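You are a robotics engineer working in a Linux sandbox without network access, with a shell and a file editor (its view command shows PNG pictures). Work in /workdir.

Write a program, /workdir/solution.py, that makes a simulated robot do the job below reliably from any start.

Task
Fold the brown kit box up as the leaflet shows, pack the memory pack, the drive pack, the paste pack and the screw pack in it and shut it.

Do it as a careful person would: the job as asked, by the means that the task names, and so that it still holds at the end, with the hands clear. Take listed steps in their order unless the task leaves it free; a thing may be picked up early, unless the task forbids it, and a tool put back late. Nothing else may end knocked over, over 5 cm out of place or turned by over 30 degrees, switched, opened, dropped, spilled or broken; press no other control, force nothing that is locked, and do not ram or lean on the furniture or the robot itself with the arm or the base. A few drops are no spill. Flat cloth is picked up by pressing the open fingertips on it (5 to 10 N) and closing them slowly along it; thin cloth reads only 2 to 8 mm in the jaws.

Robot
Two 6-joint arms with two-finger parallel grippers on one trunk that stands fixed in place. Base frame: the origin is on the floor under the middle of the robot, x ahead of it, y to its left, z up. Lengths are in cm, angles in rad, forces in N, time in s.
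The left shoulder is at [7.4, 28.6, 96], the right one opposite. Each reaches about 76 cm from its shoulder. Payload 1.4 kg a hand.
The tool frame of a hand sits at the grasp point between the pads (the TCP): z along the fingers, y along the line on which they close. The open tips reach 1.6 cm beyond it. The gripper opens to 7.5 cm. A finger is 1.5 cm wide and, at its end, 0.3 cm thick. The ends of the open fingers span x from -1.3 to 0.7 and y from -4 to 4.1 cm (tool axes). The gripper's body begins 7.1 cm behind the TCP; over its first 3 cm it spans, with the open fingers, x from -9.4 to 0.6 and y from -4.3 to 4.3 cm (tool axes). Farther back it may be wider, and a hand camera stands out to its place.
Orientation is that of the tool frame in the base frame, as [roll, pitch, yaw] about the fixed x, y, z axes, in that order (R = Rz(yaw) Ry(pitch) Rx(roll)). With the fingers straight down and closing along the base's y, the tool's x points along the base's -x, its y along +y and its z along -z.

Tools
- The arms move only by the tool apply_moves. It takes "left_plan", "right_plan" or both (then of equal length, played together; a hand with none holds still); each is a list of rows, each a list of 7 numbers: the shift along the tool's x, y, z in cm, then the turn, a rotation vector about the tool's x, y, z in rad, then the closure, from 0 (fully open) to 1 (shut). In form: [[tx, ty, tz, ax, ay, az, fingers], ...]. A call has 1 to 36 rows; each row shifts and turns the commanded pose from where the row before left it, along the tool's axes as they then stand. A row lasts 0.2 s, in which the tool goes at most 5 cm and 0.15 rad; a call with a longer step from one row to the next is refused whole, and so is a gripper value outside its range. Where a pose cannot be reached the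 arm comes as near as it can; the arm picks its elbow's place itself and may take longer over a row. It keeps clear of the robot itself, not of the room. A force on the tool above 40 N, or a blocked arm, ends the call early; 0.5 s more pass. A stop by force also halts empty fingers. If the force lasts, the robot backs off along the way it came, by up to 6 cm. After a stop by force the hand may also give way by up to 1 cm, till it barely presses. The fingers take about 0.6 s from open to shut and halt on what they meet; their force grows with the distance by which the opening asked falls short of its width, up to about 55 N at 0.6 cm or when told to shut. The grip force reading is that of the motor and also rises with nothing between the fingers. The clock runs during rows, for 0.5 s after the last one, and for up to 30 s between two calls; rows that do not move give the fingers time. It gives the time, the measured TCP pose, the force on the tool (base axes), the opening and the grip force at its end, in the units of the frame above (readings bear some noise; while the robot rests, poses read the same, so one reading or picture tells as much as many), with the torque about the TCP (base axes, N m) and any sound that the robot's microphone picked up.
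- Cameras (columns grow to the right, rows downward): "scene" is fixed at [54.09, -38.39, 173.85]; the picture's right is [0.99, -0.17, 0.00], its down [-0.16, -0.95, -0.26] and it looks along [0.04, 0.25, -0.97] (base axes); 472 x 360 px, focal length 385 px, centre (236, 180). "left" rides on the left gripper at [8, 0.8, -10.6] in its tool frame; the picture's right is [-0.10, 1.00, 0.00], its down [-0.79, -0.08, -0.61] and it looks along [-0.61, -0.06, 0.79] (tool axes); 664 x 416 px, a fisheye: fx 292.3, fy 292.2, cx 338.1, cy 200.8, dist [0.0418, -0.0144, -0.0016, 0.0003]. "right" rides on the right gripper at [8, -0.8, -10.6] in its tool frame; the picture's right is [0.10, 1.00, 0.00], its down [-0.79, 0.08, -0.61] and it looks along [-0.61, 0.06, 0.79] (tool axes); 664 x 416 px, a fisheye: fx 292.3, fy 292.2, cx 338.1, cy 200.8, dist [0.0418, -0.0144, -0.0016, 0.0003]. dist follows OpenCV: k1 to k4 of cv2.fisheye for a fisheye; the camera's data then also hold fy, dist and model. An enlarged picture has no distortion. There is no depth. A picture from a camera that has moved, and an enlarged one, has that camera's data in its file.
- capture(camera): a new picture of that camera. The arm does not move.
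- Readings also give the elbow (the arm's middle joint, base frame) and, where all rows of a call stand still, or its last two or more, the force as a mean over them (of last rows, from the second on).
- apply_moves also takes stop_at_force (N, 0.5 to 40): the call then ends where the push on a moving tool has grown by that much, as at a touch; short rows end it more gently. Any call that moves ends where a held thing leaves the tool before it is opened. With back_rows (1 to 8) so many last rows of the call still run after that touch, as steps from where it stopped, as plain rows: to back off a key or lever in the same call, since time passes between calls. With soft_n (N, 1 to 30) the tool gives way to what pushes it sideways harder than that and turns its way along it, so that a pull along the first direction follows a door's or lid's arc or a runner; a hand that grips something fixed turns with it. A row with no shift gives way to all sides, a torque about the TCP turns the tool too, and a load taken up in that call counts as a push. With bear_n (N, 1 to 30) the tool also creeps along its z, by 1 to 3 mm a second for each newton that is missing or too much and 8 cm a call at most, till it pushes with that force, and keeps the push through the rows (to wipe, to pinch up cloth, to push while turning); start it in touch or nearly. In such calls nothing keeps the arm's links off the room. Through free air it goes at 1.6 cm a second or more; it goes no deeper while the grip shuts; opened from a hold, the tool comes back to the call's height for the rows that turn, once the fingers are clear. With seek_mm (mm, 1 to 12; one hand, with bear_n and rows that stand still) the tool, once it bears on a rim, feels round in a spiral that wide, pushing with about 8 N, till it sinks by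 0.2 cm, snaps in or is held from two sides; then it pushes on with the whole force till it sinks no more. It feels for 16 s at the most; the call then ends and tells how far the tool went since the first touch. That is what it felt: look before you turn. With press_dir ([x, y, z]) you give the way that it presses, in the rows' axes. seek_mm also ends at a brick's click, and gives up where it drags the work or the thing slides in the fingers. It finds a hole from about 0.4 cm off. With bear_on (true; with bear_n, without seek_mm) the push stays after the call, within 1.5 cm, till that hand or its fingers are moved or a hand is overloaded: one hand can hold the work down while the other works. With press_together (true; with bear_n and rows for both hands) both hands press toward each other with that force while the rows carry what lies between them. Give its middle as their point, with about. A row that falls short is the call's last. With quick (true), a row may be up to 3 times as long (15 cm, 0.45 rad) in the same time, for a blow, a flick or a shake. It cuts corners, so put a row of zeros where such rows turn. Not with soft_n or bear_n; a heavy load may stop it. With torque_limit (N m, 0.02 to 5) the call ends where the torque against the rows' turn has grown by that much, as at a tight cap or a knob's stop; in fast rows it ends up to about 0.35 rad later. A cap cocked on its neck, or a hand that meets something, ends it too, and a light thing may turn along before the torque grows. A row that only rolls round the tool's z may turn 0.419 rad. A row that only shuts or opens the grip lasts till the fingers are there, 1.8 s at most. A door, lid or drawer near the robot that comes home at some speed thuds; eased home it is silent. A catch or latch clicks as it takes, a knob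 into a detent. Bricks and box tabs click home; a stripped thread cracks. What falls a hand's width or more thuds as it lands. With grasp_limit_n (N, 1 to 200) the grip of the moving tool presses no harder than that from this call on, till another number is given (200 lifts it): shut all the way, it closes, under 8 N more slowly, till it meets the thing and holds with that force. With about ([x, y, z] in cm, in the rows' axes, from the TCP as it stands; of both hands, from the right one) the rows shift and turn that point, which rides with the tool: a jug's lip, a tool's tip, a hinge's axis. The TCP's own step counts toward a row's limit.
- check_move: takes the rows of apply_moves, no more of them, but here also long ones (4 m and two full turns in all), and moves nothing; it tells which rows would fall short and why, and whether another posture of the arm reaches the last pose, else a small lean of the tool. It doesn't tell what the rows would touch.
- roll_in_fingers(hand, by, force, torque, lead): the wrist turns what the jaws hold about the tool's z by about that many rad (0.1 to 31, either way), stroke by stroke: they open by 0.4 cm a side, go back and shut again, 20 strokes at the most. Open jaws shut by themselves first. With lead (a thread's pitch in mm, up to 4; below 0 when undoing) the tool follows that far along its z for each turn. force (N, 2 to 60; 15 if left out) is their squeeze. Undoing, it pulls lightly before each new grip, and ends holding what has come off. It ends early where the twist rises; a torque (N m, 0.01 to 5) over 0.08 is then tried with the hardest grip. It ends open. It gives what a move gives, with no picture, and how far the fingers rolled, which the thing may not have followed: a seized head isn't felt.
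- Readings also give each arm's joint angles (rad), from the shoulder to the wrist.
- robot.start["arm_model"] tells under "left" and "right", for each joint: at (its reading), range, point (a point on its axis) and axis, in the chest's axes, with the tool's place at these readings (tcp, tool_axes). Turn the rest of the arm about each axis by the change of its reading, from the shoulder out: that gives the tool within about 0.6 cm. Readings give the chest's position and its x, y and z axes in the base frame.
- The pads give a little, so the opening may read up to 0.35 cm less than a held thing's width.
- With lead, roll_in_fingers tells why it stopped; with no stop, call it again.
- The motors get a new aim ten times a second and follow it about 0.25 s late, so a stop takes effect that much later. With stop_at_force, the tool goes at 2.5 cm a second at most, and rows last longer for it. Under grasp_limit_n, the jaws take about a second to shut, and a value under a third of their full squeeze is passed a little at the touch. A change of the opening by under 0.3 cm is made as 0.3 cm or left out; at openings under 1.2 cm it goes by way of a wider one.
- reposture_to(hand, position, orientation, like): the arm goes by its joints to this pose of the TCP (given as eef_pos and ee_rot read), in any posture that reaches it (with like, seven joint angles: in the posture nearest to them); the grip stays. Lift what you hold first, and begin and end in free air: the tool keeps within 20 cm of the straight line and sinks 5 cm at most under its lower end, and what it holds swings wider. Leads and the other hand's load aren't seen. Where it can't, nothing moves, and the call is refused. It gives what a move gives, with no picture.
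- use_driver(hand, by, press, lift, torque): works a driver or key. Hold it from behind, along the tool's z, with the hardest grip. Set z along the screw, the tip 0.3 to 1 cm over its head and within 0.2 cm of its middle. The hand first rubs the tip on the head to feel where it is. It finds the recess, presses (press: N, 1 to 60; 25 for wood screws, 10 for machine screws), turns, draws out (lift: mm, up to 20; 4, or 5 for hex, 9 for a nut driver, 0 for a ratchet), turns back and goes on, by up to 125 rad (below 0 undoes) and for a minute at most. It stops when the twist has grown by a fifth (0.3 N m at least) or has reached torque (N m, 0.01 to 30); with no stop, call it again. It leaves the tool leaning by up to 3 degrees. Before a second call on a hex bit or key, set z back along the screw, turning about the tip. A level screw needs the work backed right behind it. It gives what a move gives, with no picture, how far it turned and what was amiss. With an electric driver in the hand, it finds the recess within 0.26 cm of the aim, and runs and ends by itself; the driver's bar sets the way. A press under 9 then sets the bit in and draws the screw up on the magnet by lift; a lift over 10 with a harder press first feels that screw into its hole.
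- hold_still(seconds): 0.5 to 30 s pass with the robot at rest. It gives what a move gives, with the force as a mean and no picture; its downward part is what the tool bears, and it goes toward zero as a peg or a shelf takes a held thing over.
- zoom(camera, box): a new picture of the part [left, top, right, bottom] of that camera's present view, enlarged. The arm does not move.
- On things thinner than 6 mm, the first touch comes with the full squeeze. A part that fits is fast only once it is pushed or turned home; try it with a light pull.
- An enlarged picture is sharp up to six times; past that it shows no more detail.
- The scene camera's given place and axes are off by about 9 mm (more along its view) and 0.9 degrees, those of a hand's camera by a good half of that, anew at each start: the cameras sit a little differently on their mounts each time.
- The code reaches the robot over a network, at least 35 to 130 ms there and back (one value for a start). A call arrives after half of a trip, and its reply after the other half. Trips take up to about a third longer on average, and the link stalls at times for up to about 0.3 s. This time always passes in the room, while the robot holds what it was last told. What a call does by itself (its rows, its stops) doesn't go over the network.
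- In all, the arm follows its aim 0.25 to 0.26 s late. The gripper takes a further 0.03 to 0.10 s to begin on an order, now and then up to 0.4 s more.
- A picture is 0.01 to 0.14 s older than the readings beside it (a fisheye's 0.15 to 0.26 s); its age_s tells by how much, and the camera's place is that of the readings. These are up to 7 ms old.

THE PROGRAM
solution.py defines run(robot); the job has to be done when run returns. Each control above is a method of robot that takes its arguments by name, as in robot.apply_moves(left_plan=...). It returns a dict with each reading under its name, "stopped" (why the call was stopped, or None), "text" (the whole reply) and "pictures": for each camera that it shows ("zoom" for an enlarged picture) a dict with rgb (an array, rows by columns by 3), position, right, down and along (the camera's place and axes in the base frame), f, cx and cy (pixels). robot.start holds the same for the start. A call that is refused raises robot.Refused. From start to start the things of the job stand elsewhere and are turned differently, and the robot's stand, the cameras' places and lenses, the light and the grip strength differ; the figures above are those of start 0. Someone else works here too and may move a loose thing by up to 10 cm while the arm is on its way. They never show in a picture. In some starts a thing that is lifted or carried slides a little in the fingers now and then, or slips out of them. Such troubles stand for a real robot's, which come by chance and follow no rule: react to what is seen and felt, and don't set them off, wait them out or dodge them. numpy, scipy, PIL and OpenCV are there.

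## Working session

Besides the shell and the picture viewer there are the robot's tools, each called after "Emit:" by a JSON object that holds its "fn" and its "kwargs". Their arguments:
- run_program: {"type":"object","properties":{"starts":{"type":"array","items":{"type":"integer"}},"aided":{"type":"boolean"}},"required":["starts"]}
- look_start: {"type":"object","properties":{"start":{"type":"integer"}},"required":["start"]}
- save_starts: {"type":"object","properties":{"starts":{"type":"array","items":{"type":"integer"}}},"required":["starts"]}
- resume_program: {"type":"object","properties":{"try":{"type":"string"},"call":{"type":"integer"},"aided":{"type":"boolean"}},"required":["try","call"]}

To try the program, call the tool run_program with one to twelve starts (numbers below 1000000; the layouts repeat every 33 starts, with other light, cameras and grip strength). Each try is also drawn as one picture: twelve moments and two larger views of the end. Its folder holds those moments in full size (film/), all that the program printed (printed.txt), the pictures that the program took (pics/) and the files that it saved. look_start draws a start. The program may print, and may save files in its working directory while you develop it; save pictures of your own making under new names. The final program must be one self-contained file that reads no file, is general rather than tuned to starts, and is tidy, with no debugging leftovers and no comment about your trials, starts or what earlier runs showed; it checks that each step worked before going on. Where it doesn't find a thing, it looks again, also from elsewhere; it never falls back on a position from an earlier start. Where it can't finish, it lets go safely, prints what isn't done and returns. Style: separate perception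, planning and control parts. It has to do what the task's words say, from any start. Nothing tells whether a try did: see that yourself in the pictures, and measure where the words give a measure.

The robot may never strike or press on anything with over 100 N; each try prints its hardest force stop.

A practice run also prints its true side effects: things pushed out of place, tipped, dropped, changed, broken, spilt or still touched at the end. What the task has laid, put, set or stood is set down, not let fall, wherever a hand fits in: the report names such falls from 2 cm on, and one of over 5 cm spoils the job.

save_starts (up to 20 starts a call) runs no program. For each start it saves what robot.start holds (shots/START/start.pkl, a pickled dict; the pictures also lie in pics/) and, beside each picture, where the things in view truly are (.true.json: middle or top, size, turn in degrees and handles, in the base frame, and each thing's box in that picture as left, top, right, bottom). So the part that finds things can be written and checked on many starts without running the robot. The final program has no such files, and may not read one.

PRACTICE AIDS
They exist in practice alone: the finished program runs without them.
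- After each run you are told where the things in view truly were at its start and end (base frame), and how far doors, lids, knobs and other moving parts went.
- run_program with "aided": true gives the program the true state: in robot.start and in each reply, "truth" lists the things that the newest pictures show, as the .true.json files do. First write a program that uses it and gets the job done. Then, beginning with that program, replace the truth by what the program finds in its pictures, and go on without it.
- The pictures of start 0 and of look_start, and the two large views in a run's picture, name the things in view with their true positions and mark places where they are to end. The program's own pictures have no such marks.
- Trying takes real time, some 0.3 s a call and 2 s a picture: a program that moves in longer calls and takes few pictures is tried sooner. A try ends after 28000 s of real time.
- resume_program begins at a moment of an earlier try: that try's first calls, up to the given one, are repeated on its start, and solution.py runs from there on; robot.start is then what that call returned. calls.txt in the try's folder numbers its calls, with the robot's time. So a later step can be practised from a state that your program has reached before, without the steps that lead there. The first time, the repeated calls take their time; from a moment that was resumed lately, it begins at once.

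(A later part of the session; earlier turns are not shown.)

```bash
cd /workdir; cat src/40_planning.py src/42_viewing.py src/47_moving.py
```

```text
# ======================================================================== planning: room for the arms

Way = namedtuple("Way", "pose width force at", defaults=(OPEN, np.zeros(3), np.array([0, 0, TIP])))
Way.__doc__ = "A stop on a hand's way: pose, opening, the force to exert and its point in the tool frame."


def stacked(ways):
    """One Way of arrays from a list of stops, which become its last index."""
    return Way(*(np.stack(part, np.ndim(ways[0].width)) for part in zip(*ways)))


def picked(ways, index):
    return Way(*(part[index] for part in ways))


def placed(T, way):
    return way._replace(pose=T @ way.pose, force=rotate(T, way.force))


def shifted(way, shift):
    return way._replace(pose=pose(shift) @ way.pose)


def unloaded(way):
    return way._replace(force=0 * way.force)


def touch(R, at, place, width, force=(0, 0, 0)):
    """The stop at which the tool's point `at` lies on `place`."""
    T = pose(np.asarray(place, float) - rotate(R, at), R)
    zero = np.zeros(T.shape[:-2] + (3,))
    return Way(T, zero[..., 0] + width, zero + force, zero + at)


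def pointing(pitch=90, bearing=0, roll=0):
    """Fingers `pitch` degrees below the level toward `bearing`; at roll 0 the camera is underneath."""
    return rz(rad(bearing)) @ ry(rad(pitch)) @ TOOL_AXES @ rz(rad(roll))


def joint_slack(q):
    return np.minimum(np.minimum(q - Q_LOW, Q_HIGH - q).min(-1), 2.95 - q[..., 2])


def body_slack(side, q, width):
    corners = apply(forward(side, q), on_hand(HAND_CORNERS, width))
    return np.where(np.abs(corners[..., 1]) < 47, corners[..., 0], 99).min(-1) - BODY_FRONT


def slack(arm, way):
    """Least margin, about in rad, of the joints to their ends and of the hand to the robot's body."""
    q, stretch = arm.solve(way.pose)
    told = q + lead(arm.side, q, way)
    return np.min([0.15 * stretch, joint_slack(q), joint_slack(told), 0.3 * (told[..., 2] - FORE_BEND),
                   0.08 + 0.1 * body_slack(arm.side, q, way.width), 0.08 + 0.1 * body_slack(arm.side, told, way.width),
                   0.08 + 4 * (0.25 - np.abs(told - q).max(-1))], 0)


def balls(arm, q, width):
    """Centres of the balls that cover the whole arm."""
    points, _, T = arm_chain(arm.side, q + arm.errors[:6])
    return np.concatenate([apply(T, on_hand(HAND_BALLS, width)), LINK_SHARES @ points], -2) + arm.errors[6:9]


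def stop_balls(arm, way):
    """The balls where the arm stands at these stops and where it is told to go."""
    q = arm.joints_for(way.pose)
    return np.stack([balls(arm, q, way.width), balls(arm, q + lead(arm.side, q, way), way.width)], -3)


def apart(a, b, chosen=slice(None)):
    """The least distance of each posture of one arm from all the postures of the other."""
    radii = GUARD_RADII[chosen].astype(np.float32)
    a, b = a[..., chosen, :].astype(np.float32), b[..., chosen, :].astype(np.float32).reshape(-1, 3)
    squares = (a * a).sum(-1)[..., None] + (b * b).sum(-1) - 2 * (a.reshape(-1, 3) @ b.T).reshape(*a.shape[:-1], len(b))
    return ((np.sqrt(np.maximum(squares, 0)) - np.resize(radii, len(b))).min(-1) - radii).min(-1)


def distance_from(mask):
    return CELL * (ndimage.distance_transform_edt(~mask) - ndimage.distance_transform_edt(mask))


def on_grid(layer, points):
    cells = (points[..., :2] - GRID[0, 0, :2]) / CELL
    return ndimage.map_coordinates(layer, np.moveaxis(cells, -1, 0), order=1, mode="nearest")


class Room:
    """Where the box is, how it is or may be folded, and what else the hands have to keep clear of."""

    def __init__(self):
        self.box, self.angles, self.maybe = None, dict(FLAT), []
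        self.table = self.taken = self.tray = self.free = self.inland = None
        self.packs, self.packed = {}, {}
        self.things = self.fixed = np.zeros((0, 3))

    def on_tray(self):
        return [name for name, T in self.packs.items() if (np.abs(spot(inv(self.tray), T[:3, 3])[:2]) < TRAY[:2] / 2).all()]

    def take_stock(self, skip=()):
        """Gathers everything but the box and what is in it."""
        blocks = [(T, block_points(PACKS[name], 1.4)) for name, T in self.packs.items() if name not in skip]
        blocks += [(self.tray, TRAY_RIM)] * ("tray" not in skip)
        self.things, covered = np.vstack([self.fixed] + [apply(T, points) for T, points in blocks]), self.taken
        for T, points in blocks:
            covered = covered | (np.abs(apply(inv(T), GRID)[..., :2]) < points[:, :2].max(0)).all(-1)
        self.free, self.inland = distance_from(covered), distance_from(~self.table)

    def footing(self, boxes):
        """How far the box at each pose keeps from other things, and its floor from the table's edge."""
        return np.minimum(on_grid(self.free, apply(boxes, card_points(self.angles)[::3])).min(-1),
                          on_grid(self.inland, apply(boxes, PANEL_POINTS["floor"][::4])).min(-1) - 0.5)

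    def card(self):
        if self.box is None:
            return np.zeros((0, 3))
        return apply(self.box, np.vstack([standing(angles) for angles in [self.angles, *self.maybe]]))

    def margin(self, arm, q, width):
        """How far the arm keeps from the table and from things that are no part of the job."""
        T = arm.pose_at(q)
        least = apply(T, on_hand(HAND_CORNERS, width))[..., 2].min(-1) - TABLE + 0.5
        centres = balls(arm, q, width)
        low, high = centres.reshape(-1, 3).min(0) - 7, centres.reshape(-1, 3).max(0) + 7
        near = self.things[((self.things > low) & (self.things < high)).all(1)]
        if len(near):
            squares = (centres * centres).sum(-1)[..., None] + (near * near).sum(-1) - 2 * centres @ near.T
            least = np.minimum(least, (np.sqrt(np.maximum(squares.min(-1), 0)) - BALL_RADII).min(-1))
        return least


def card_margin(way, card):
    return hand_clearance(way.pose, way.width, card).min(-1, initial=9)


def park_way(side, width=OPEN):
    return touch(pointing(80, -20 * MIRROR[side]), [0, 0, TIP], [30, -38 * MIRROR[side], TABLE + 19], width)


def find_route(arm, other, room, start, goal, width):
    """Joint angles through which the arm gets from start to goal without touching anything, or None."""
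    card, load = room.card(), arm.load
    around = load is not None and cKDTree(np.vstack([card, room.things]))
    rival = np.vstack([balls(other, other.q, other.width)[None], stop_balls(other, other.goal)])
    ends = arm.pose_at(np.array([start, goal]))
    wanted = np.array([0.15, 1.0, 2.5, 1.5, 1.5, 1.0, 1.5])

    def margins(q):
        T = arm.pose_at(q)
        tips = apply(T, [[0, -width / 2, TIP], [0, width / 2, TIP]])[..., 2].min(-1) - TABLE
        near = card_margin(Way(T, width), card)
        if load is not None:
            tips = np.minimum(tips, apply(T, load)[..., 2].min(-1) - TABLE)
            near = np.minimum(near, around.query(apply(T, load))[0].min(-1))
        return T, np.stack([joint_slack(q) + 0.1, body_slack(arm.side, q, width), tips, near,
                            room.margin(arm, q, width), apart(balls(arm, q, width), rival),
                            10 * (q[:, 2] - FORE_BEND - 0.1)], -1)

    at_ends = margins(np.array([start, goal]))[1]
    if at_ends[1, 5] < -0.5:
        return None

    def free(*stops):
        q = np.vstack([np.linspace(a, b, int(np.abs(b - a) @ [50, 50, 40, 25, 20, 10] / 2.5) + 3)
                       for a, b in zip(stops, stops[1:])])
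        for part in np.array_split(q, len(q) // 24 + 1):
            T, have = margins(part)
            far, angle = gap(T[:, None], ends)
            need = np.minimum(wanted, (at_ends + wanted * ((far + 8 * angle) / 12 - 0.15)[..., None]).min(1))
            if (have < need).any():
                return False
        return True

    def exits(q, T):
        found = [[q]]
        for shift in (4 * UP, -5 * T[:3, 2], 9 * UP, -11 * T[:3, 2], 6 * UP - 6 * T[:3, 2]):
            out, stretch = arm.solve(pose(np.outer([0.5, 1], shift)) @ T)
            if stretch.min() > 0 and free(q, *out):
                found.append([q, *out])
        return found

    if free(start, goal):
        return [goal]
    outs, ins = exits(start, ends[0]), exits(goal, ends[1])
    for out, into in sorted(itertools.product(outs, ins), key=lambda pair: len(pair[0]) + len(pair[1])):
        if free(out[-1], into[-1]):
            return out[1:] + into[::-1]
    return grow_route(arm.side, outs, ins, free)


def grow_route(side, outs, ins, free):
    """Grows two trees of free joint moves until they meet, then cuts the corners."""
    random = np.random.default_rng(0)
    trees, weights = [outs, ins], np.array([5, 5, 4, 2.5, 2, 1])
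    for count in range(500):
        R = pointing(random.uniform(35, 100), random.uniform(-60, 60), random.uniform(-100, 100))
        place = [random.uniform(24, 55), MIRROR[side] * random.uniform(-50, 15), TABLE + random.uniform(8, 32)]
        target, stretch = inverse(side, pose(place, R))
        if stretch < 0 or joint_slack(target) < 0.05:
            continue
        here, there = trees[count % 2], trees[1 - count % 2]
        branch = min(here, key=lambda b: norm((b[-1] - target) * weights))
        step = branch[-1] + (target - branch[-1]) * min(1, 2.5 / norm((branch[-1] - target) * weights))
        if not free(branch[-1], step):
            continue
        here.append(branch + [step])
        for meet in sorted(there, key=lambda b: norm((b[-1] - step) * weights))[:2]:
            if free(step, meet[-1]):
                path = (here[-1] + meet[::-1])[::-1 if count % 2 else 1]
                for i in range(len(path) - 2, 0, -1):
                    if free(path[i - 1], path[i + 1]):
                        del path[i]
                return path[1:]
    return None


# ======================================================================== planning: where to look from

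CAMERA = np.array([8, 0, -10.6])
Viewpoints = namedtuple("Viewpoints", "ways q share")


def in_sight(tools, points):
    """Whether the hand's camera sees each point past the open fingers."""
    x, y, z = np.moveaxis(unit(apply(inv(tools), points) - CAMERA), -1, 0)
    down = np.arctan2(-x, z)
    beside = np.abs(y) * CAMERA[0] / np.maximum(-x, 1e-6)
    hidden = (down > rad(31)) & (beside > 2.4) & (beside < 6.5) | (down > rad(54)) & (beside < 8)
    return ~hidden & (down > rad(1)) & (down < rad(68)) & (np.abs(y) < 0.8)


def viewpoints(arm, room, points, heights, clear=3.0):
    """Stops from which the arm's camera looks at these points, with the share of them that it sees."""
    turned, centre = pointing(*TURNS[TURNS[:, 0] > 50].T), (points.min(0) + points.max(0)) / 2
    sights = unit([[-0.4, aside, 1] for aside in (0, -0.45, 0.45)])
    R, sight, height = (np.array(part) for part in zip(*itertools.product(turned, sights, heights)))
    ray = rotate(R, sight)
    eyes = centre + ray * ((TABLE + height - centre[2]) / np.minimum(ray[:, 2], -0.1))[:, None]
    ways = touch(R, CAMERA, eyes, OPEN)
    keep = (ray[:, 2] < -0.6) & reachable(arm.side, ways.pose)
    ways = picked(ways, keep)
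    lowest = apply(ways.pose, on_hand(HAND_CORNERS, OPEN))[..., 2].min(1)
    ways = picked(ways, (slack(arm, ways) > 0.12) & (lowest > points[:, 2].max() + clear + 2))
    q = arm.joints_for(ways.pose)
    share = in_sight(ways.pose, points[::len(points) // 80 + 1]).mean(1)
    keep = thinned(np.argsort(-share), 260)
    keep = keep[[room.margin(arm, q[k:k + 1], OPEN)[0] > clear for k in keep]]
    return Viewpoints(picked(ways, keep), q[keep], share[keep])


def varied_viewpoints(arm, room, count):
    """Stops for looking at the flat blank in postures that differ as much as may be."""
    found = viewpoints(arm, room, apply(room.box, card_points(room.angles)), (22, 31), 5.0)
    good = np.flatnonzero(found.share > 0.45)
    postures, chosen = found.q[good] * [1.5, 1, 1, 1.3, 1.5, 0.7], []
    for _ in range(min(count, len(good))):
        others = postures[chosen] if chosen else postures.mean(0)[None]
        chosen.append((norm(postures[:, None] - others).min(1) * found.share[good] ** 0.5).argmax())
    return [picked(found.ways, good[k]) for k in sorted(chosen, key=lambda k: postures[k, 5])]


def paired_viewpoints(rig, room, points, variant=0):
    """Stops from which both hands see the points at once; each variant gives others."""
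    found, cost = {}, {}
    for side in SIDES:
        found[side] = own = viewpoints(rig[side], room, points, (30 + 3 * (variant % 2), 36))
        aside = MIRROR[side] * (own.ways.pose[:, 1, 3] - points[:, 1].mean())
        cost[side] = (4 * (1 - own.share) + 0.03 * norm(spot(own.ways.pose, CAMERA) - points.mean(0))
                      + 0.15 * np.abs(own.q - rig[side].q).max(1) + 0.05 * np.maximum(0, aside + 6)
                      + bool(variant) * np.random.default_rng(variant).random(len(own.q)))
    best = {side: thinned(np.argsort(cost[side]), 40) for side in SIDES}
    if not all(len(best[side]) for side in SIDES):
        return {side: picked(found[side].ways, best[side][0]) for side in SIDES if len(best[side])}
    left, right = (balls(rig[side], found[side].q[best[side]], OPEN) for side in SIDES)
    between = np.array([apart(right, one) for one in left])
    total = cost["left"][best["left"], None] + cost["right"][best["right"]] + np.maximum(0, 5 - between) * np.where(between < 2, 9, 0.1)
    pair = np.unravel_index(total.argmin(), total.shape)
    return {side: picked(found[side].ways, best[side][k]) for side, k in zip(SIDES, pair)}


# ======================================================================== planning: moving the box

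DRAG_SPOTS = {"floor": [(0, 0), (-5, 0), (5, 0), (0, -4), (0, 4), (-6.5, -4), (6.5, -4), (-6.5, 4), (6.5, 4)],
              "front": [(-7, -8.6), (0, -8.6), (7, -8.6)], "inner": [(-6.5, -14), (0, -14), (6.5, -14)],
              "back": [(-7, 8.6), (0, 8.6), (7, 8.6)], "lid": [(-6.5, 14), (6.5, 14), (0, 15), (-6.5, 20), (6.5, 20)]}
DRAG_PRESS = 9.0
STATIONS = np.array([pose([x, y, TABLE], rz(rad(yaw))) for x in range(26, 49, 2) for y in range(-4, 29, 2) for yaw in range(-112, 36, 7)])
STRAYS = [(0.7, 0.7, 0.03), (-0.7, 0.7, -0.03), (0.7, -0.7, -0.03), (-0.7, -0.7, 0.03)]


def course(start, target, step=4.0):
    """Poses of the box on its way."""
    far, angle = gap(start, target)
    shares = np.linspace(0, 1, int(max(far, 27 * angle) / step) + 3)
    return pose(start[:3, 3] + np.outer(shares, target[:3, 3] - start[:3, 3]),
                rz(heading(start) + shares * wrap(heading(target) - heading(start))))


def usable(room, arm, ways, cost, groups, most):
    """Of each group of ways, the best few that the arm can follow without touching anything."""
    found = np.flatnonzero(reachable(arm.side, ways.pose).all(1))
    least = slack(arm, picked(ways, found)).min(1)
    found, cost = found[least > 0.07], (cost[found] + 4 * np.maximum(0, 0.3 - least))[least > 0.07]
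    chosen = np.concatenate([np.zeros(0, int)] + [
        thinned(np.flatnonzero(groups[found] == g)[np.argsort(cost[groups[found] == g])], most) for g in set(groups[found])])
    if len(chosen):
        own = picked(ways, found[chosen])
        chosen = chosen[room.margin(arm, arm.joints_for(own.pose), own.width).min(1) > 0.6]
    return found[chosen], cost[chosen]


def drag_plan(rig, room, target):
    """Fingertips press on the flat blank and slide it: one to shift it, two far apart to turn it as well."""
    flat = [name for name in DRAG_SPOTS if frames(room.angles)[name][2, 2] > np.cos(rad(4))]
    spots = np.array([[*at, CARD] for name in flat for at in DRAG_SPOTS[name]])
    boxes, turned = course(room.box, target), pointing(*TURNS[TURNS[:, 0] > 50].T)
    which = np.repeat(np.arange(len(spots)), len(turned))
    R = np.tile(turned, (len(spots), 1, 1))[:, None]
    places = np.swapaxes(apply(boxes, spots), 0, 1)[which]
    ways = touch(R, fingertip(R), places, 0, DRAG_PRESS * (0.45 * unit(np.gradient(places, axis=1)) - UP))
    card = standing(room.angles)
    clear = np.ones(len(R), bool)
    for k in (0, -1) if len(card) else ():
        centres = apply(inv(boxes[k]) @ ways.pose[:, k], on_hand(HAND_BALLS, 0))
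        clear &= (cKDTree(card).query(centres, distance_upper_bound=5)[0] - HAND_BALLS[:, 4]).min(1) > 0.6
    ways, which = picked(ways, clear), which[clear]
    best = {side: usable(room, rig[side], ways, 1 + ways.pose[:, 0, 2, 2], which, 12) for side in SIDES}
    options = []
    if gap(room.box, target)[1] < rad(4):
        options = [(cost + 0.1 * norm(spots[which[i]]), {side: i}) for side in SIDES for i, cost in zip(*best[side])]
    elif len(best["left"][0]) and len(best["right"][0]):
        (left, left_cost), (right, right_cost) = best["left"], best["right"]
        keys = [0, len(boxes) // 2, -1]
        own = {side: stop_balls(rig[side], picked(ways, np.ix_(best[side][0], keys)))[:, :, 1] for side in SIDES}
        for n, (i, cost) in enumerate(zip(left, left_cost)):
            between = norm(spots[which[right]] - spots[which[i]])
            guard = np.min([apart(own["right"][:, k], own["left"][n, k]) for k in range(3)], 0)
            total = cost + right_cost + 30 / np.maximum(between, 1) + 0.3 * np.maximum(0, 4 - guard)
            options += [(total[k], {"left": i, "right": right[k]}) for k in np.flatnonzero((between > 15) & (guard > 1))]
    if not options:
        return None
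    hands = {}
    for side, i in min(options, key=lambda option: option[0])[1].items():
        path = [picked(ways, (i, k)) for k in range(len(boxes))]
        first, last = unloaded(path[0]), unloaded(path[-1])
        hands[side] = {"near": [shifted(first, 1.5 * UP)], "press": [first, first._replace(force=-DRAG_PRESS * UP)],
                       "drag": path, "away": [last._replace(force=-DRAG_PRESS * UP), last, shifted(last, 1.5 * UP)]}
    return hands


def lead_plan(rig, room, target):
    """The jaws take a standing side wall from above and lead the box."""
    cost, grips = [], []
    for name in ("sideL", "sideR"):
        more, stop = astride(hinge_frame(room.angles, name), (0, -3, 3))
        x = 4.2 * np.cos(rad(room.angles[name]))
        if room.angles[name] > 70:
            cost.append(more)
            grips.append(stop(x, 2.8, room.angles[name] - 90, width=3.0, finger=0))
    grips, boxes = Way(*(np.concatenate(part) for part in zip(*grips))), course(room.box, target)
    ways, card = stacked([placed(box, grips) for box in boxes]), standing(room.angles)
    options = [(total, side, i) for side in SIDES
               for i, total in zip(*usable(room, rig[side], ways, np.concatenate(cost), np.zeros(len(grips.width)), 30))]
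    for _, side, i in sorted(options):
        if card_margin(picked(grips, i), card) > 0.3:
            path = [picked(ways, (i, k)) for k in range(len(boxes))]
            shut = [way._replace(width=0.0) for way in path]
            return {side: {"near": [shifted(path[0], 3.5 * UP), path[0]], "grip": shut[:1], "drag": shut,
                           "open": path[-1:], "away": [shifted(path[-1], 3.5 * UP)]}}
    return None


def remoteness(A, B):
    far, angle = gap(A, B)
    return far + 15 * angle


def move_plan(rig, room, target):
    """The pose that the box can reach on its way to the target, and named lists of stops for each hand; or None."""
    def clear(start, goal):
        return room.footing(course(start, goal, 1.5)).min() > min(0.4, room.footing(room.box) - 0.3)

    shift, spin = pose(target[:3, 3], room.box[:3, :3]), pose(room.box[:3, 3], target[:3, :3])
    aside = [pose([x, y, 0]) @ room.box for x, y in itertools.product((-8, -4, 0, 4, 8), repeat=2)]
    detours = STATIONS[room.footing(STATIONS) > 1.5]
    detours = detours[thinned(np.argsort(remoteness(detours, target) + 0.7 * remoteness(detours, room.box)), 40)]
    goals = [target, blend(room.box, target, 0.6), shift, spin, blend(room.box, target, 0.35), blend(room.box, shift, 0.5),
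             *sorted(aside, key=lambda T: remoteness(T, target))[:12], *detours]
    walled = max(room.angles["sideL"], room.angles["sideR"]) > 70
    for direct, goal in itertools.product((True, False), goals):
        if remoteness(room.box, goal) > (0 if goal is target else 3) and clear(room.box, goal) and clear(goal, target) == direct:
            for plan in (lead_plan, drag_plan) if walled else (drag_plan,):
                hands = plan(rig, room, goal)
                if hands:
                    return goal, hands
    return None


def find_station(rig, room, rate, usual, good):
    """A pose near the usual one at which a step costs little even if the box ends a little off it; and that cost."""
    boxes = STATIONS[room.footing(STATIONS) > 1.0]
    ranks = remoteness(boxes, usual) + 0.2 * remoteness(boxes, room.box) + 3 * np.maximum(0, 2.5 - room.footing(boxes))
    best, untried = (np.inf, None), np.ones(len(boxes), bool)
    for count in range(250):
        if best[0] <= good or count > 45 and best[1] is not None or not untried.any():
            break
        box = boxes[np.where(untried, ranks, np.inf).argmin()]
        cost = rate(box)
        untried &= remoteness(boxes, box) > (2.5 if cost < good + 1.5 else 4.5)
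        if cost < best[0] - 0.1:
            nearby = [rate(pose([x, y, 0]) @ box @ pose(R=rz(a))) for x, y, a in STRAYS]
            best = min(best, (np.minimum(nearby, cost + 2).mean(), box), key=lambda option: option[0])
    return best
```

```bash
cd /workdir; cat src/49_tasks.py src/50_control.py src/55_skills.py
```

```text
# ======================================================================== planning: what comes next

Task = namedtuple("Task", "title step result station good dwell", defaults=(8,))
Task.__doc__ = "A step to plan, the folds it should leave, the usual pose of the box for it, and a cost that is good enough."


def station(x, y, yaw):
    return pose([x, y, TABLE], rz(rad(yaw)))


SIDE_STATION, EAR_STATION, FRONT_STATION = station(42, 6, -42), station(40, 6, 5), station(40, 6, -7)
WING_STATION, FLAP_STATION, LID_STATION = station(30, 10, -70), station(30, 4, -21), station(40, 4, -42)


def sweep_task(name, goal, rest, place, good):
    return Task(f"fold {name} to {goal:.0f}", lambda room: sweep_step(room, name, goal), {name: rest}, place, good)


def lid_tasks(angles):
    """A first crease in the lid lets the hands get under the other panels."""
    if angles["lid"] < 5:
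        return [Task("lift the lid", lambda room: prise_step(room, "lid", 47), {"lid": 9}, SIDE_STATION, 2.0, 0)]
    return [sweep_task("lid", 66, 17, SIDE_STATION, 2.0)._replace(dwell=0)] if angles["lid"] < 12 else []


def side_task(name, angles):
    """A side is bent far over to make it stand; its ears give way backward. With its ears in, it is only pushed up."""
    ears = [ear for ear in family(name)[1:] if angles[ear] < 20]
    task = sweep_task(name, 147 if len(ears) == 2 else 104, 86, EAR_STATION, 2.0)
    return task._replace(result={**task.result, **dict.fromkeys(ears, -15)})


def wall_tasks(angles):
    """Sides up, ears in, front wall up, over and down."""
    def below(names, least):
        return [name for name in names if angles[name] < least]

    if below(WALLS, 12):
        return lid_tasks(angles) or [sweep_task(name, 88, 38, SIDE_STATION, 2.8)._replace(dwell=0) for name in below(WALLS, 12)]
    if angles["front"] < 12:
        if below(WALLS, 72) or below(WALLS, 80) and len(below(EARS, 20)) == 4:
            return [side_task(name, angles) for name in below(WALLS, 80)]
        if below(EARS, 76):
            return [Task("fold " + name, lambda room, name=name: ear_step(room, name, 150), {name: 88}, EAR_STATION, 3.3, 6)
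                    for name in below(EARS, 76)]
    if below(WALLS, 84):
        return [sweep_task(name, 97, 87, FRONT_STATION, 2.0)._replace(dwell=2) for name in below(WALLS, 84)]
    if angles["front"] < 30:
        return angles["front"] < 12 and lid_tasks(angles) or [sweep_task("front", 88, 47, FRONT_STATION, 2.0)]
    return [Task("tuck the inner wall in", tuck_step, TUCKED, FRONT_STATION, 1.8, 0)]


def cover_tasks(angles):
    """Wings and flap in, back wall up."""
    if angles["back"] > 12:
        return []
    tasks = [sweep_task(name, 166, 95, WING_STATION, 2.5) for name in WINGS if angles[name] < 86]
    if not tasks and angles["flap"] < 50:
        tasks = [sweep_task("flap", 112, 64, FLAP_STATION, 3.0)]
    if tasks:
        return lid_tasks(angles) or tasks
    return [Task("crease the back wall", lambda room: tilt_step(room, 65), {"back": 30}, LID_STATION, 2.0, 6)]


SEAT_TASK = Task("press the front wall home", seat_step, TUCKED, FRONT_STATION, 2.0, 0)
SHUT_TASK = Task("shut the lid", shut_step, SHUT, LID_STATION, 2.6)


def rating(rig, step):
    def rate(box):
        plan = step.plan(rig, box)
        return plan.cost if plan else np.inf

    return rate


# ======================================================================== control: the arms

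class Stuck(Exception):
    """A step could not be carried out."""


class Arm(ArmModel):
    """One arm: where it is, and what it was last told."""

    def __init__(self, side):
        super().__init__(side)
        self.moving = np.zeros(6)
        self.bias = np.array([0, -0.003, 0, 0, 0, 0])
        self.q = self.width = self.aim = self.goal = self.load = None

    def read(self, reply):
        self.q = np.array(reply[self.side + "_joint angles"])[[0, 1, 3, 4, 5, 6]]
        self.width = reply[self.side + "_grip_width"]

    @property
    def rest(self):
        return self.q - PLAY * self.moving

    @property
    def pose(self):
        return self.pose_at(self.rest)

    @property
    def miss(self):
        """How far the working point of the hand is from where it was sent."""
        return spot(self.pose, self.goal.at) - spot(self.goal.pose, self.goal.at)

    def felt(self):
        """The force that the hand exerts, from how far the joints trail their aims."""
        trail = inverse(self.side, self.aim)[0] - self.q - self.bias - self.moving * FRICTION
        spread = np.array([0.002, 0.004, 0.004, 0.004, 0.003, 0.003])
        model = levers(self.side, self.q, self.goal.at) / (STIFFNESS * spread)[:, None]
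        return np.linalg.lstsq(model, trail / spread, rcond=None)[0]

    def aims_for(self, stops, counts, by_joints):
        """Aims and openings that lead through the stops, allowing for friction and the wanted forces."""
        last = self.goal
        x = self.joints_for(last.pose) if np.any(last.force) else self.rest
        aims, run = [], np.zeros(6)
        for stop, count in zip(stops, counts):
            q0, q1 = self.joints_for(last.pose), self.joints_for(stop.pose)
            for s in np.arange(1, count + 1) / count:
                q = q0 + s * (q1 - q0) if by_joints else self.joints_for(blend(last.pose, stop.pose, s))
                mix = Way(None, *(np.add(a, s * np.subtract(b, a)) for a, b in zip(last[1:], stop[1:])))
                step = q - x
                moves = np.abs(step) > 0.001
                run = np.where(moves, np.where(np.sign(step) == self.moving, run, 0) + np.abs(step), run)
                self.moving = np.where(moves, np.sign(step), self.moving)
                x = np.where(moves, q, x)
                aim = x + lead(self.side, q, mix) + self.bias + self.moving * (FRICTION + PLAY)
                aims.append((forward(self.side, np.clip(aim, Q_LOW + 0.003, Q_HIGH - 0.003)), mix.width))
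            last = stop
        self.goal = last
        return aims, x, run

    def rows_to(self, T, width, parts):
        start, rows = self.aim, []
        for share in np.arange(1, parts + 1) / parts:
            now = blend(start, T, share)
            D, self.aim = inv(self.aim) @ now, now
            rows.append([*D[:3, 3].tolist(), *turn_vec(D[:3, :3]).tolist(), float(np.clip(1 - width / OPEN, 0, 1))])
        return rows


class Rig:
    """Both arms, moved along ways given in true base coordinates."""

    def __init__(self, robot):
        self.robot = robot
        self.arms = {side: Arm(side) for side in SIDES}
        self.heard = ""
        self.read(robot.start)
        for arm in self.arms.values():
            arm.aim, arm.goal = forward(arm.side, arm.q), Way(arm.pose)

    def __getitem__(self, side):
        return self.arms[side]

    def read(self, reply):
        for arm in self.arms.values():
            arm.read(reply)
        self.heard += " ".join(re.findall(r"heard: (.*)", reply.get("text", "")))
        return reply

    def recalibrated(self):
        for arm in self.arms.values():
            arm.goal = arm.goal._replace(pose=arm.pose)

    def follow(self, ways, step=1.0, turn_step=0.07, by_joints=False, free=False, **options):
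        """Moves the hands through their lists of stops together. Tells whether they got through."""
        counts = []
        for i in range(len(next(iter(ways.values())))):
            count = 1
            for side, stops in ways.items():
                last = stops[i - 1] if i else self[side].goal
                far, angle = gap(last.pose, stops[i].pose)
                count = max(count, far / step, angle / turn_step, norm(stops[i].force - last.force) / 4)
            counts.append(int(np.ceil(count * (1.4 if by_joints else 1))))
        plans = {side: self[side].aims_for(stops, counts, by_joints) for side, stops in ways.items()}
        if not self.send({side: plan[0] for side, plan in plans.items()}, **options):
            return False
        if free:
            for side, (_, q, run) in plans.items():
                arm = self[side]
                if np.abs(q - arm.rest).max() > 0.03:
                    self.anchor(side)
                    return False
                arm.bias = arm.bias + np.where(run > 0.008, 0.3 * np.clip(q - arm.rest, -0.01, 0.01), 0)
        return True

    def move(self, side, *stops, **options):
        return self.follow({side: list(stops)}, **options)

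    def send(self, aims, **options):
        """Plays the aims as rows. Tells whether the hands got to the last one."""
        count, done = len(next(iter(aims.values()))), 0
        while done < count:
            rows, sources = {side: [] for side in aims}, []
            for i in range(done, count):
                gaps = [gap(self[side].aim, aims[side][i][0]) for side in aims]
                parts = int(np.ceil(max(max(far / 4.8, angle / 0.14, 0.001) for far, angle in gaps)))
                if sources and len(sources) + parts > 36:
                    break
                sources += [i] * parts
                for side in aims:
                    rows[side] += self[side].rows_to(*aims[side][i], parts)
            reply = self.read(self.robot.apply_moves(**{side + "_plan": rows[side] for side in rows}, **options))
            done = sources[-1] + 1
            if reply["stopped"] or "out of reach" in reply["text"]:
                goals = {side: self[side].goal for side in aims}
                for side in SIDES:
                    if side in aims:
                        self.anchor(side)
                    elif reply["stopped"]:
                        self.command(side, self[side].aim)
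                lost = re.search(r"row (\d+).*left the tool", reply["text"])
                if not lost or any(self[side].load is not None for side in aims):
                    return False
                done = min(sources[int(lost[1]) - 1] + 1, count - 1 + (len(sources) == 1))
                for side in aims:
                    self[side].goal = goals[side]
        return True

    def command(self, side, T):
        """Tells the arm its pose anew; a stop may have changed it."""
        arm = self[side]
        try:
            self.read(self.robot.reposture_to(
                hand=side, position=T[:3, 3].tolist(), like=np.insert(inverse(side, T)[0], 2, 0).tolist(),
                orientation=Rotation.from_matrix(T[:3, :3]).as_euler("xyz").tolist()))
            arm.aim = T
        except self.robot.Refused:
            arm.aim = forward(side, arm.q)

    def anchor(self, side):
        """Lets the arm rest where it is."""
        arm = self[side]
        self.command(side, forward(side, np.clip(arm.q + arm.bias, Q_LOW + 0.003, Q_HIGH - 0.003)))
        arm.goal = Way(arm.pose, arm.goal.width, at=arm.goal.at)

    def push_through(self, side, stops, most=6.0, **options):
        """Follows the stops one by one, adding up to `most` newtons where the fingertip strays from them."""
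        arm, extra = self[side], np.zeros(3)
        for stop in stops:
            for _ in range(3):
                if not self.move(side, stop._replace(force=stop.force + extra), **options):
                    return False
                lever = levers(side, arm.q, stop.at)
                give = 100 * lever.T @ (lever / STIFFNESS[:, None]) + 0.12 * np.eye(3)
                extra = extra - 0.9 * np.linalg.solve(give, arm.miss)
                spent = norm(extra) > most
                extra *= min(1, most / norm(extra))
                if norm(arm.miss) < 0.5 or spent:
                    break
            trace("~", arm)
        return True

    def settle(self, side, within=0.15):
        arm = self[side]
        for _ in range(3):
            if norm(arm.miss) > within:
                self.move(side, arm.goal, free=True)

    def grip(self, side, width, **options):
        arm = self[side]
        arm.goal = arm.goal._replace(width=width)
        return self.send({side: [(arm.aim, width)]}, **options)

    def travel(self, room, side, way):
        """Takes the hand through free air to a stop. Tells whether there was a way."""
        arm = self[side]
        for _ in range(3):
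            route = find_route(arm, self[OTHER[side]], room, arm.joints_for(arm.goal.pose), arm.joints_for(way.pose),
                               max(arm.width, way.width))
            if route is None:
                return False
            stops = [way._replace(pose=arm.pose_at(q)) for q in route[:-1]] + [way]
            if self.move(side, *stops, by_joints=True, free=True, step=4.5, turn_step=0.13):
                return True
        return False

    def park(self, room, side):
        way = park_way(side, self[side].goal.width)
        return gap(self[side].pose, way.pose)[0] < 3 or self.travel(room, side, way)


# ======================================================================== control: carrying out strokes

PACE = {"near": 0.7, "touch": 0.5, "load": 0.6, "prise": 1.0, "under": 1.1, "press": 0.8, "drag": 1.2, "over": 0.9, "down": 0.6,
        "home": 0.5, "away": 1.5, "roll": 1.0, "in": 0.6}


def bring(rig, room, ways):
    """Takes the hands through free air to their stops, parking a hand that is in the way."""
    for order, parked in ((list(ways), []), (list(ways), [OTHER[side] for side in ways][:1]), (list(ways)[::-1], SIDES)):
        for side in parked:
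            rig.park(room, side)
        if all(rig.travel(room, side, ways[side]) for side in order):
            return
    raise Stuck("no free way for the arms")


def press(rig, side, stops):
    rig.settle(side, 0.25)
    rig.move(side, *stops[1:], step=0.8)
    trace("hold", rig[side])


def let_up(rig, side, stops):
    rig.move(side, *stops[-2::-1], step=0.8)


def carry_out(rig, room, plan, dwell, in_place):
    """Does a planned step, if the box is still in place when the first hand gets there. Tells whether it was."""
    side, helper = plan.side, OTHER[plan.side]
    arm, first = rig[side], next(iter(plan.parts.values()))[0]
    angles, scoops = room.angles, "under" in plan.parts
    early = plan.tip or (not scoops and plan.hold)
    if not plan.hold:
        rig.park(room, helper)
        bring(rig, room, {side: first})
    elif plan.tip or (early and "tipped" in plan.pressed):
        rig.park(room, side)
        bring(rig, room, {helper: early[0]})
    else:
        bring(rig, room, {helper: plan.hold[0], side: first})
    if not in_place(helper if plan.hold else side):
        return False
    if early:
        press(rig, helper, early)
        room.angles = tipped(angles) if plan.tip else plan.pressed
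    through = gap(arm.goal.pose, first.pose)[0] < 0.1 or rig.travel(room, side, first)
    room.angles = angles
    holding = early
    if through:
        rig.settle(side)
        offset = np.zeros(3)
        for name, part in plan.parts.items():
            if through or name in ("open", "away"):
                if name == "in":
                    let_up(rig, helper, holding)
                    holding = None
                if name in ("grip", "open"):
                    rig.grip(side, part[0].width)
                elif name in ("over", "in"):
                    through = rig.push_through(side, part, step=PACE[name])
                else:
                    through &= rig.move(side, *[shifted(way, offset) for way in part], step=PACE[name])
                if name == "touch":
                    offset[2] += np.clip(arm.miss[2], -0.6, 0.6)
                if name == "load":
                    offset[:2] += np.clip(arm.miss[:2], -1, 1)
                if name in ("over", "roll", "home") and dwell and not (name == "over" and "home" in plan.parts):
                    rig.read(rig.robot.hold_still(seconds=dwell))
                trace(name, arm)
                if name == "under":
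                    if plan.tip:
                        let_up(rig, helper, plan.tip)
                        through &= rig.travel(room, helper, plan.hold[0])
                        trace("rests", arm)
                    holding = through and plan.hold
                    if holding:
                        press(rig, helper, plan.hold)
    if holding:
        let_up(rig, helper, holding)
    trace("through" if through else "NOT THROUGH", arm)
    return True


def act(rig, room, hands, in_place):
    """Takes one hand or both through their named lists of stops together, if the work is still in place."""
    for side in SIDES:
        if side not in hands:
            rig.park(room, side)
    bring(rig, room, {side: parts["near"][0] for side, parts in hands.items()})
    if not in_place(next(iter(hands))):
        return False
    through = True
    for name in next(iter(hands.values())):
        if name in ("grip", "open"):
            for side, parts in hands.items():
                rig.grip(side, parts[name][0].width)
        elif through or name == "away":
            through &= rig.follow({side: parts[name] for side, parts in hands.items()}, step=PACE[name])
    trace("through" if through else "NOT THROUGH", rig[next(iter(hands))])
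    return True


PACK_SQUEEZE = 10


def holds(arm, name):
    return abs(arm.width - PACKS[name][1]) < 0.8


def pick_up(rig, side, name, at, grip):
    """Takes the pack that lies at this pose and lifts it. Tells whether the jaws hold it."""
    arm, way = rig[side], placed(at, grip._replace(width=grip.width + 1.0))
    rig.move(side, shifted(way, 1.6 * UP), way, step=PACE["near"], free=True)
    rig.settle(side)
    rig.grip(side, 0.0, grasp_limit_n=PACK_SQUEEZE)
    if holds(arm, name):
        arm.load = apply(inv(grip.pose), block_points(PACKS[name], 2.5) * [1, 1, -1])
        rig.move(side, shifted(arm.goal, PICK_HEIGHT * UP), step=PACE["near"])
    trace("picked %.2f" % arm.width, arm)
    return holds(arm, name)


def set_down(rig, side, at, grip):
    """Lowers the held pack to this pose till it bears, and lets go."""
    way = placed(at, grip._replace(width=0.0))
    rig.move(side, shifted(way, 2.3 * UP), step=PACE["near"], free=True)
    rig.settle(side)
    rig.move(side, way, way._replace(force=-2 * UP), step=PACE["touch"])
    trace("set %.2f" % rig[side].width, rig[side])
    let_go(rig, side, grip.width, CARRY_HEIGHT)


def let_go(rig, side, width, rise):
    arm = rig[side]
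    arm.load = None
    rig.grip(side, width, grasp_limit_n=200)
    rig.move(side, shifted(unloaded(arm.goal), rise * UP), step=PACE["near"])
```

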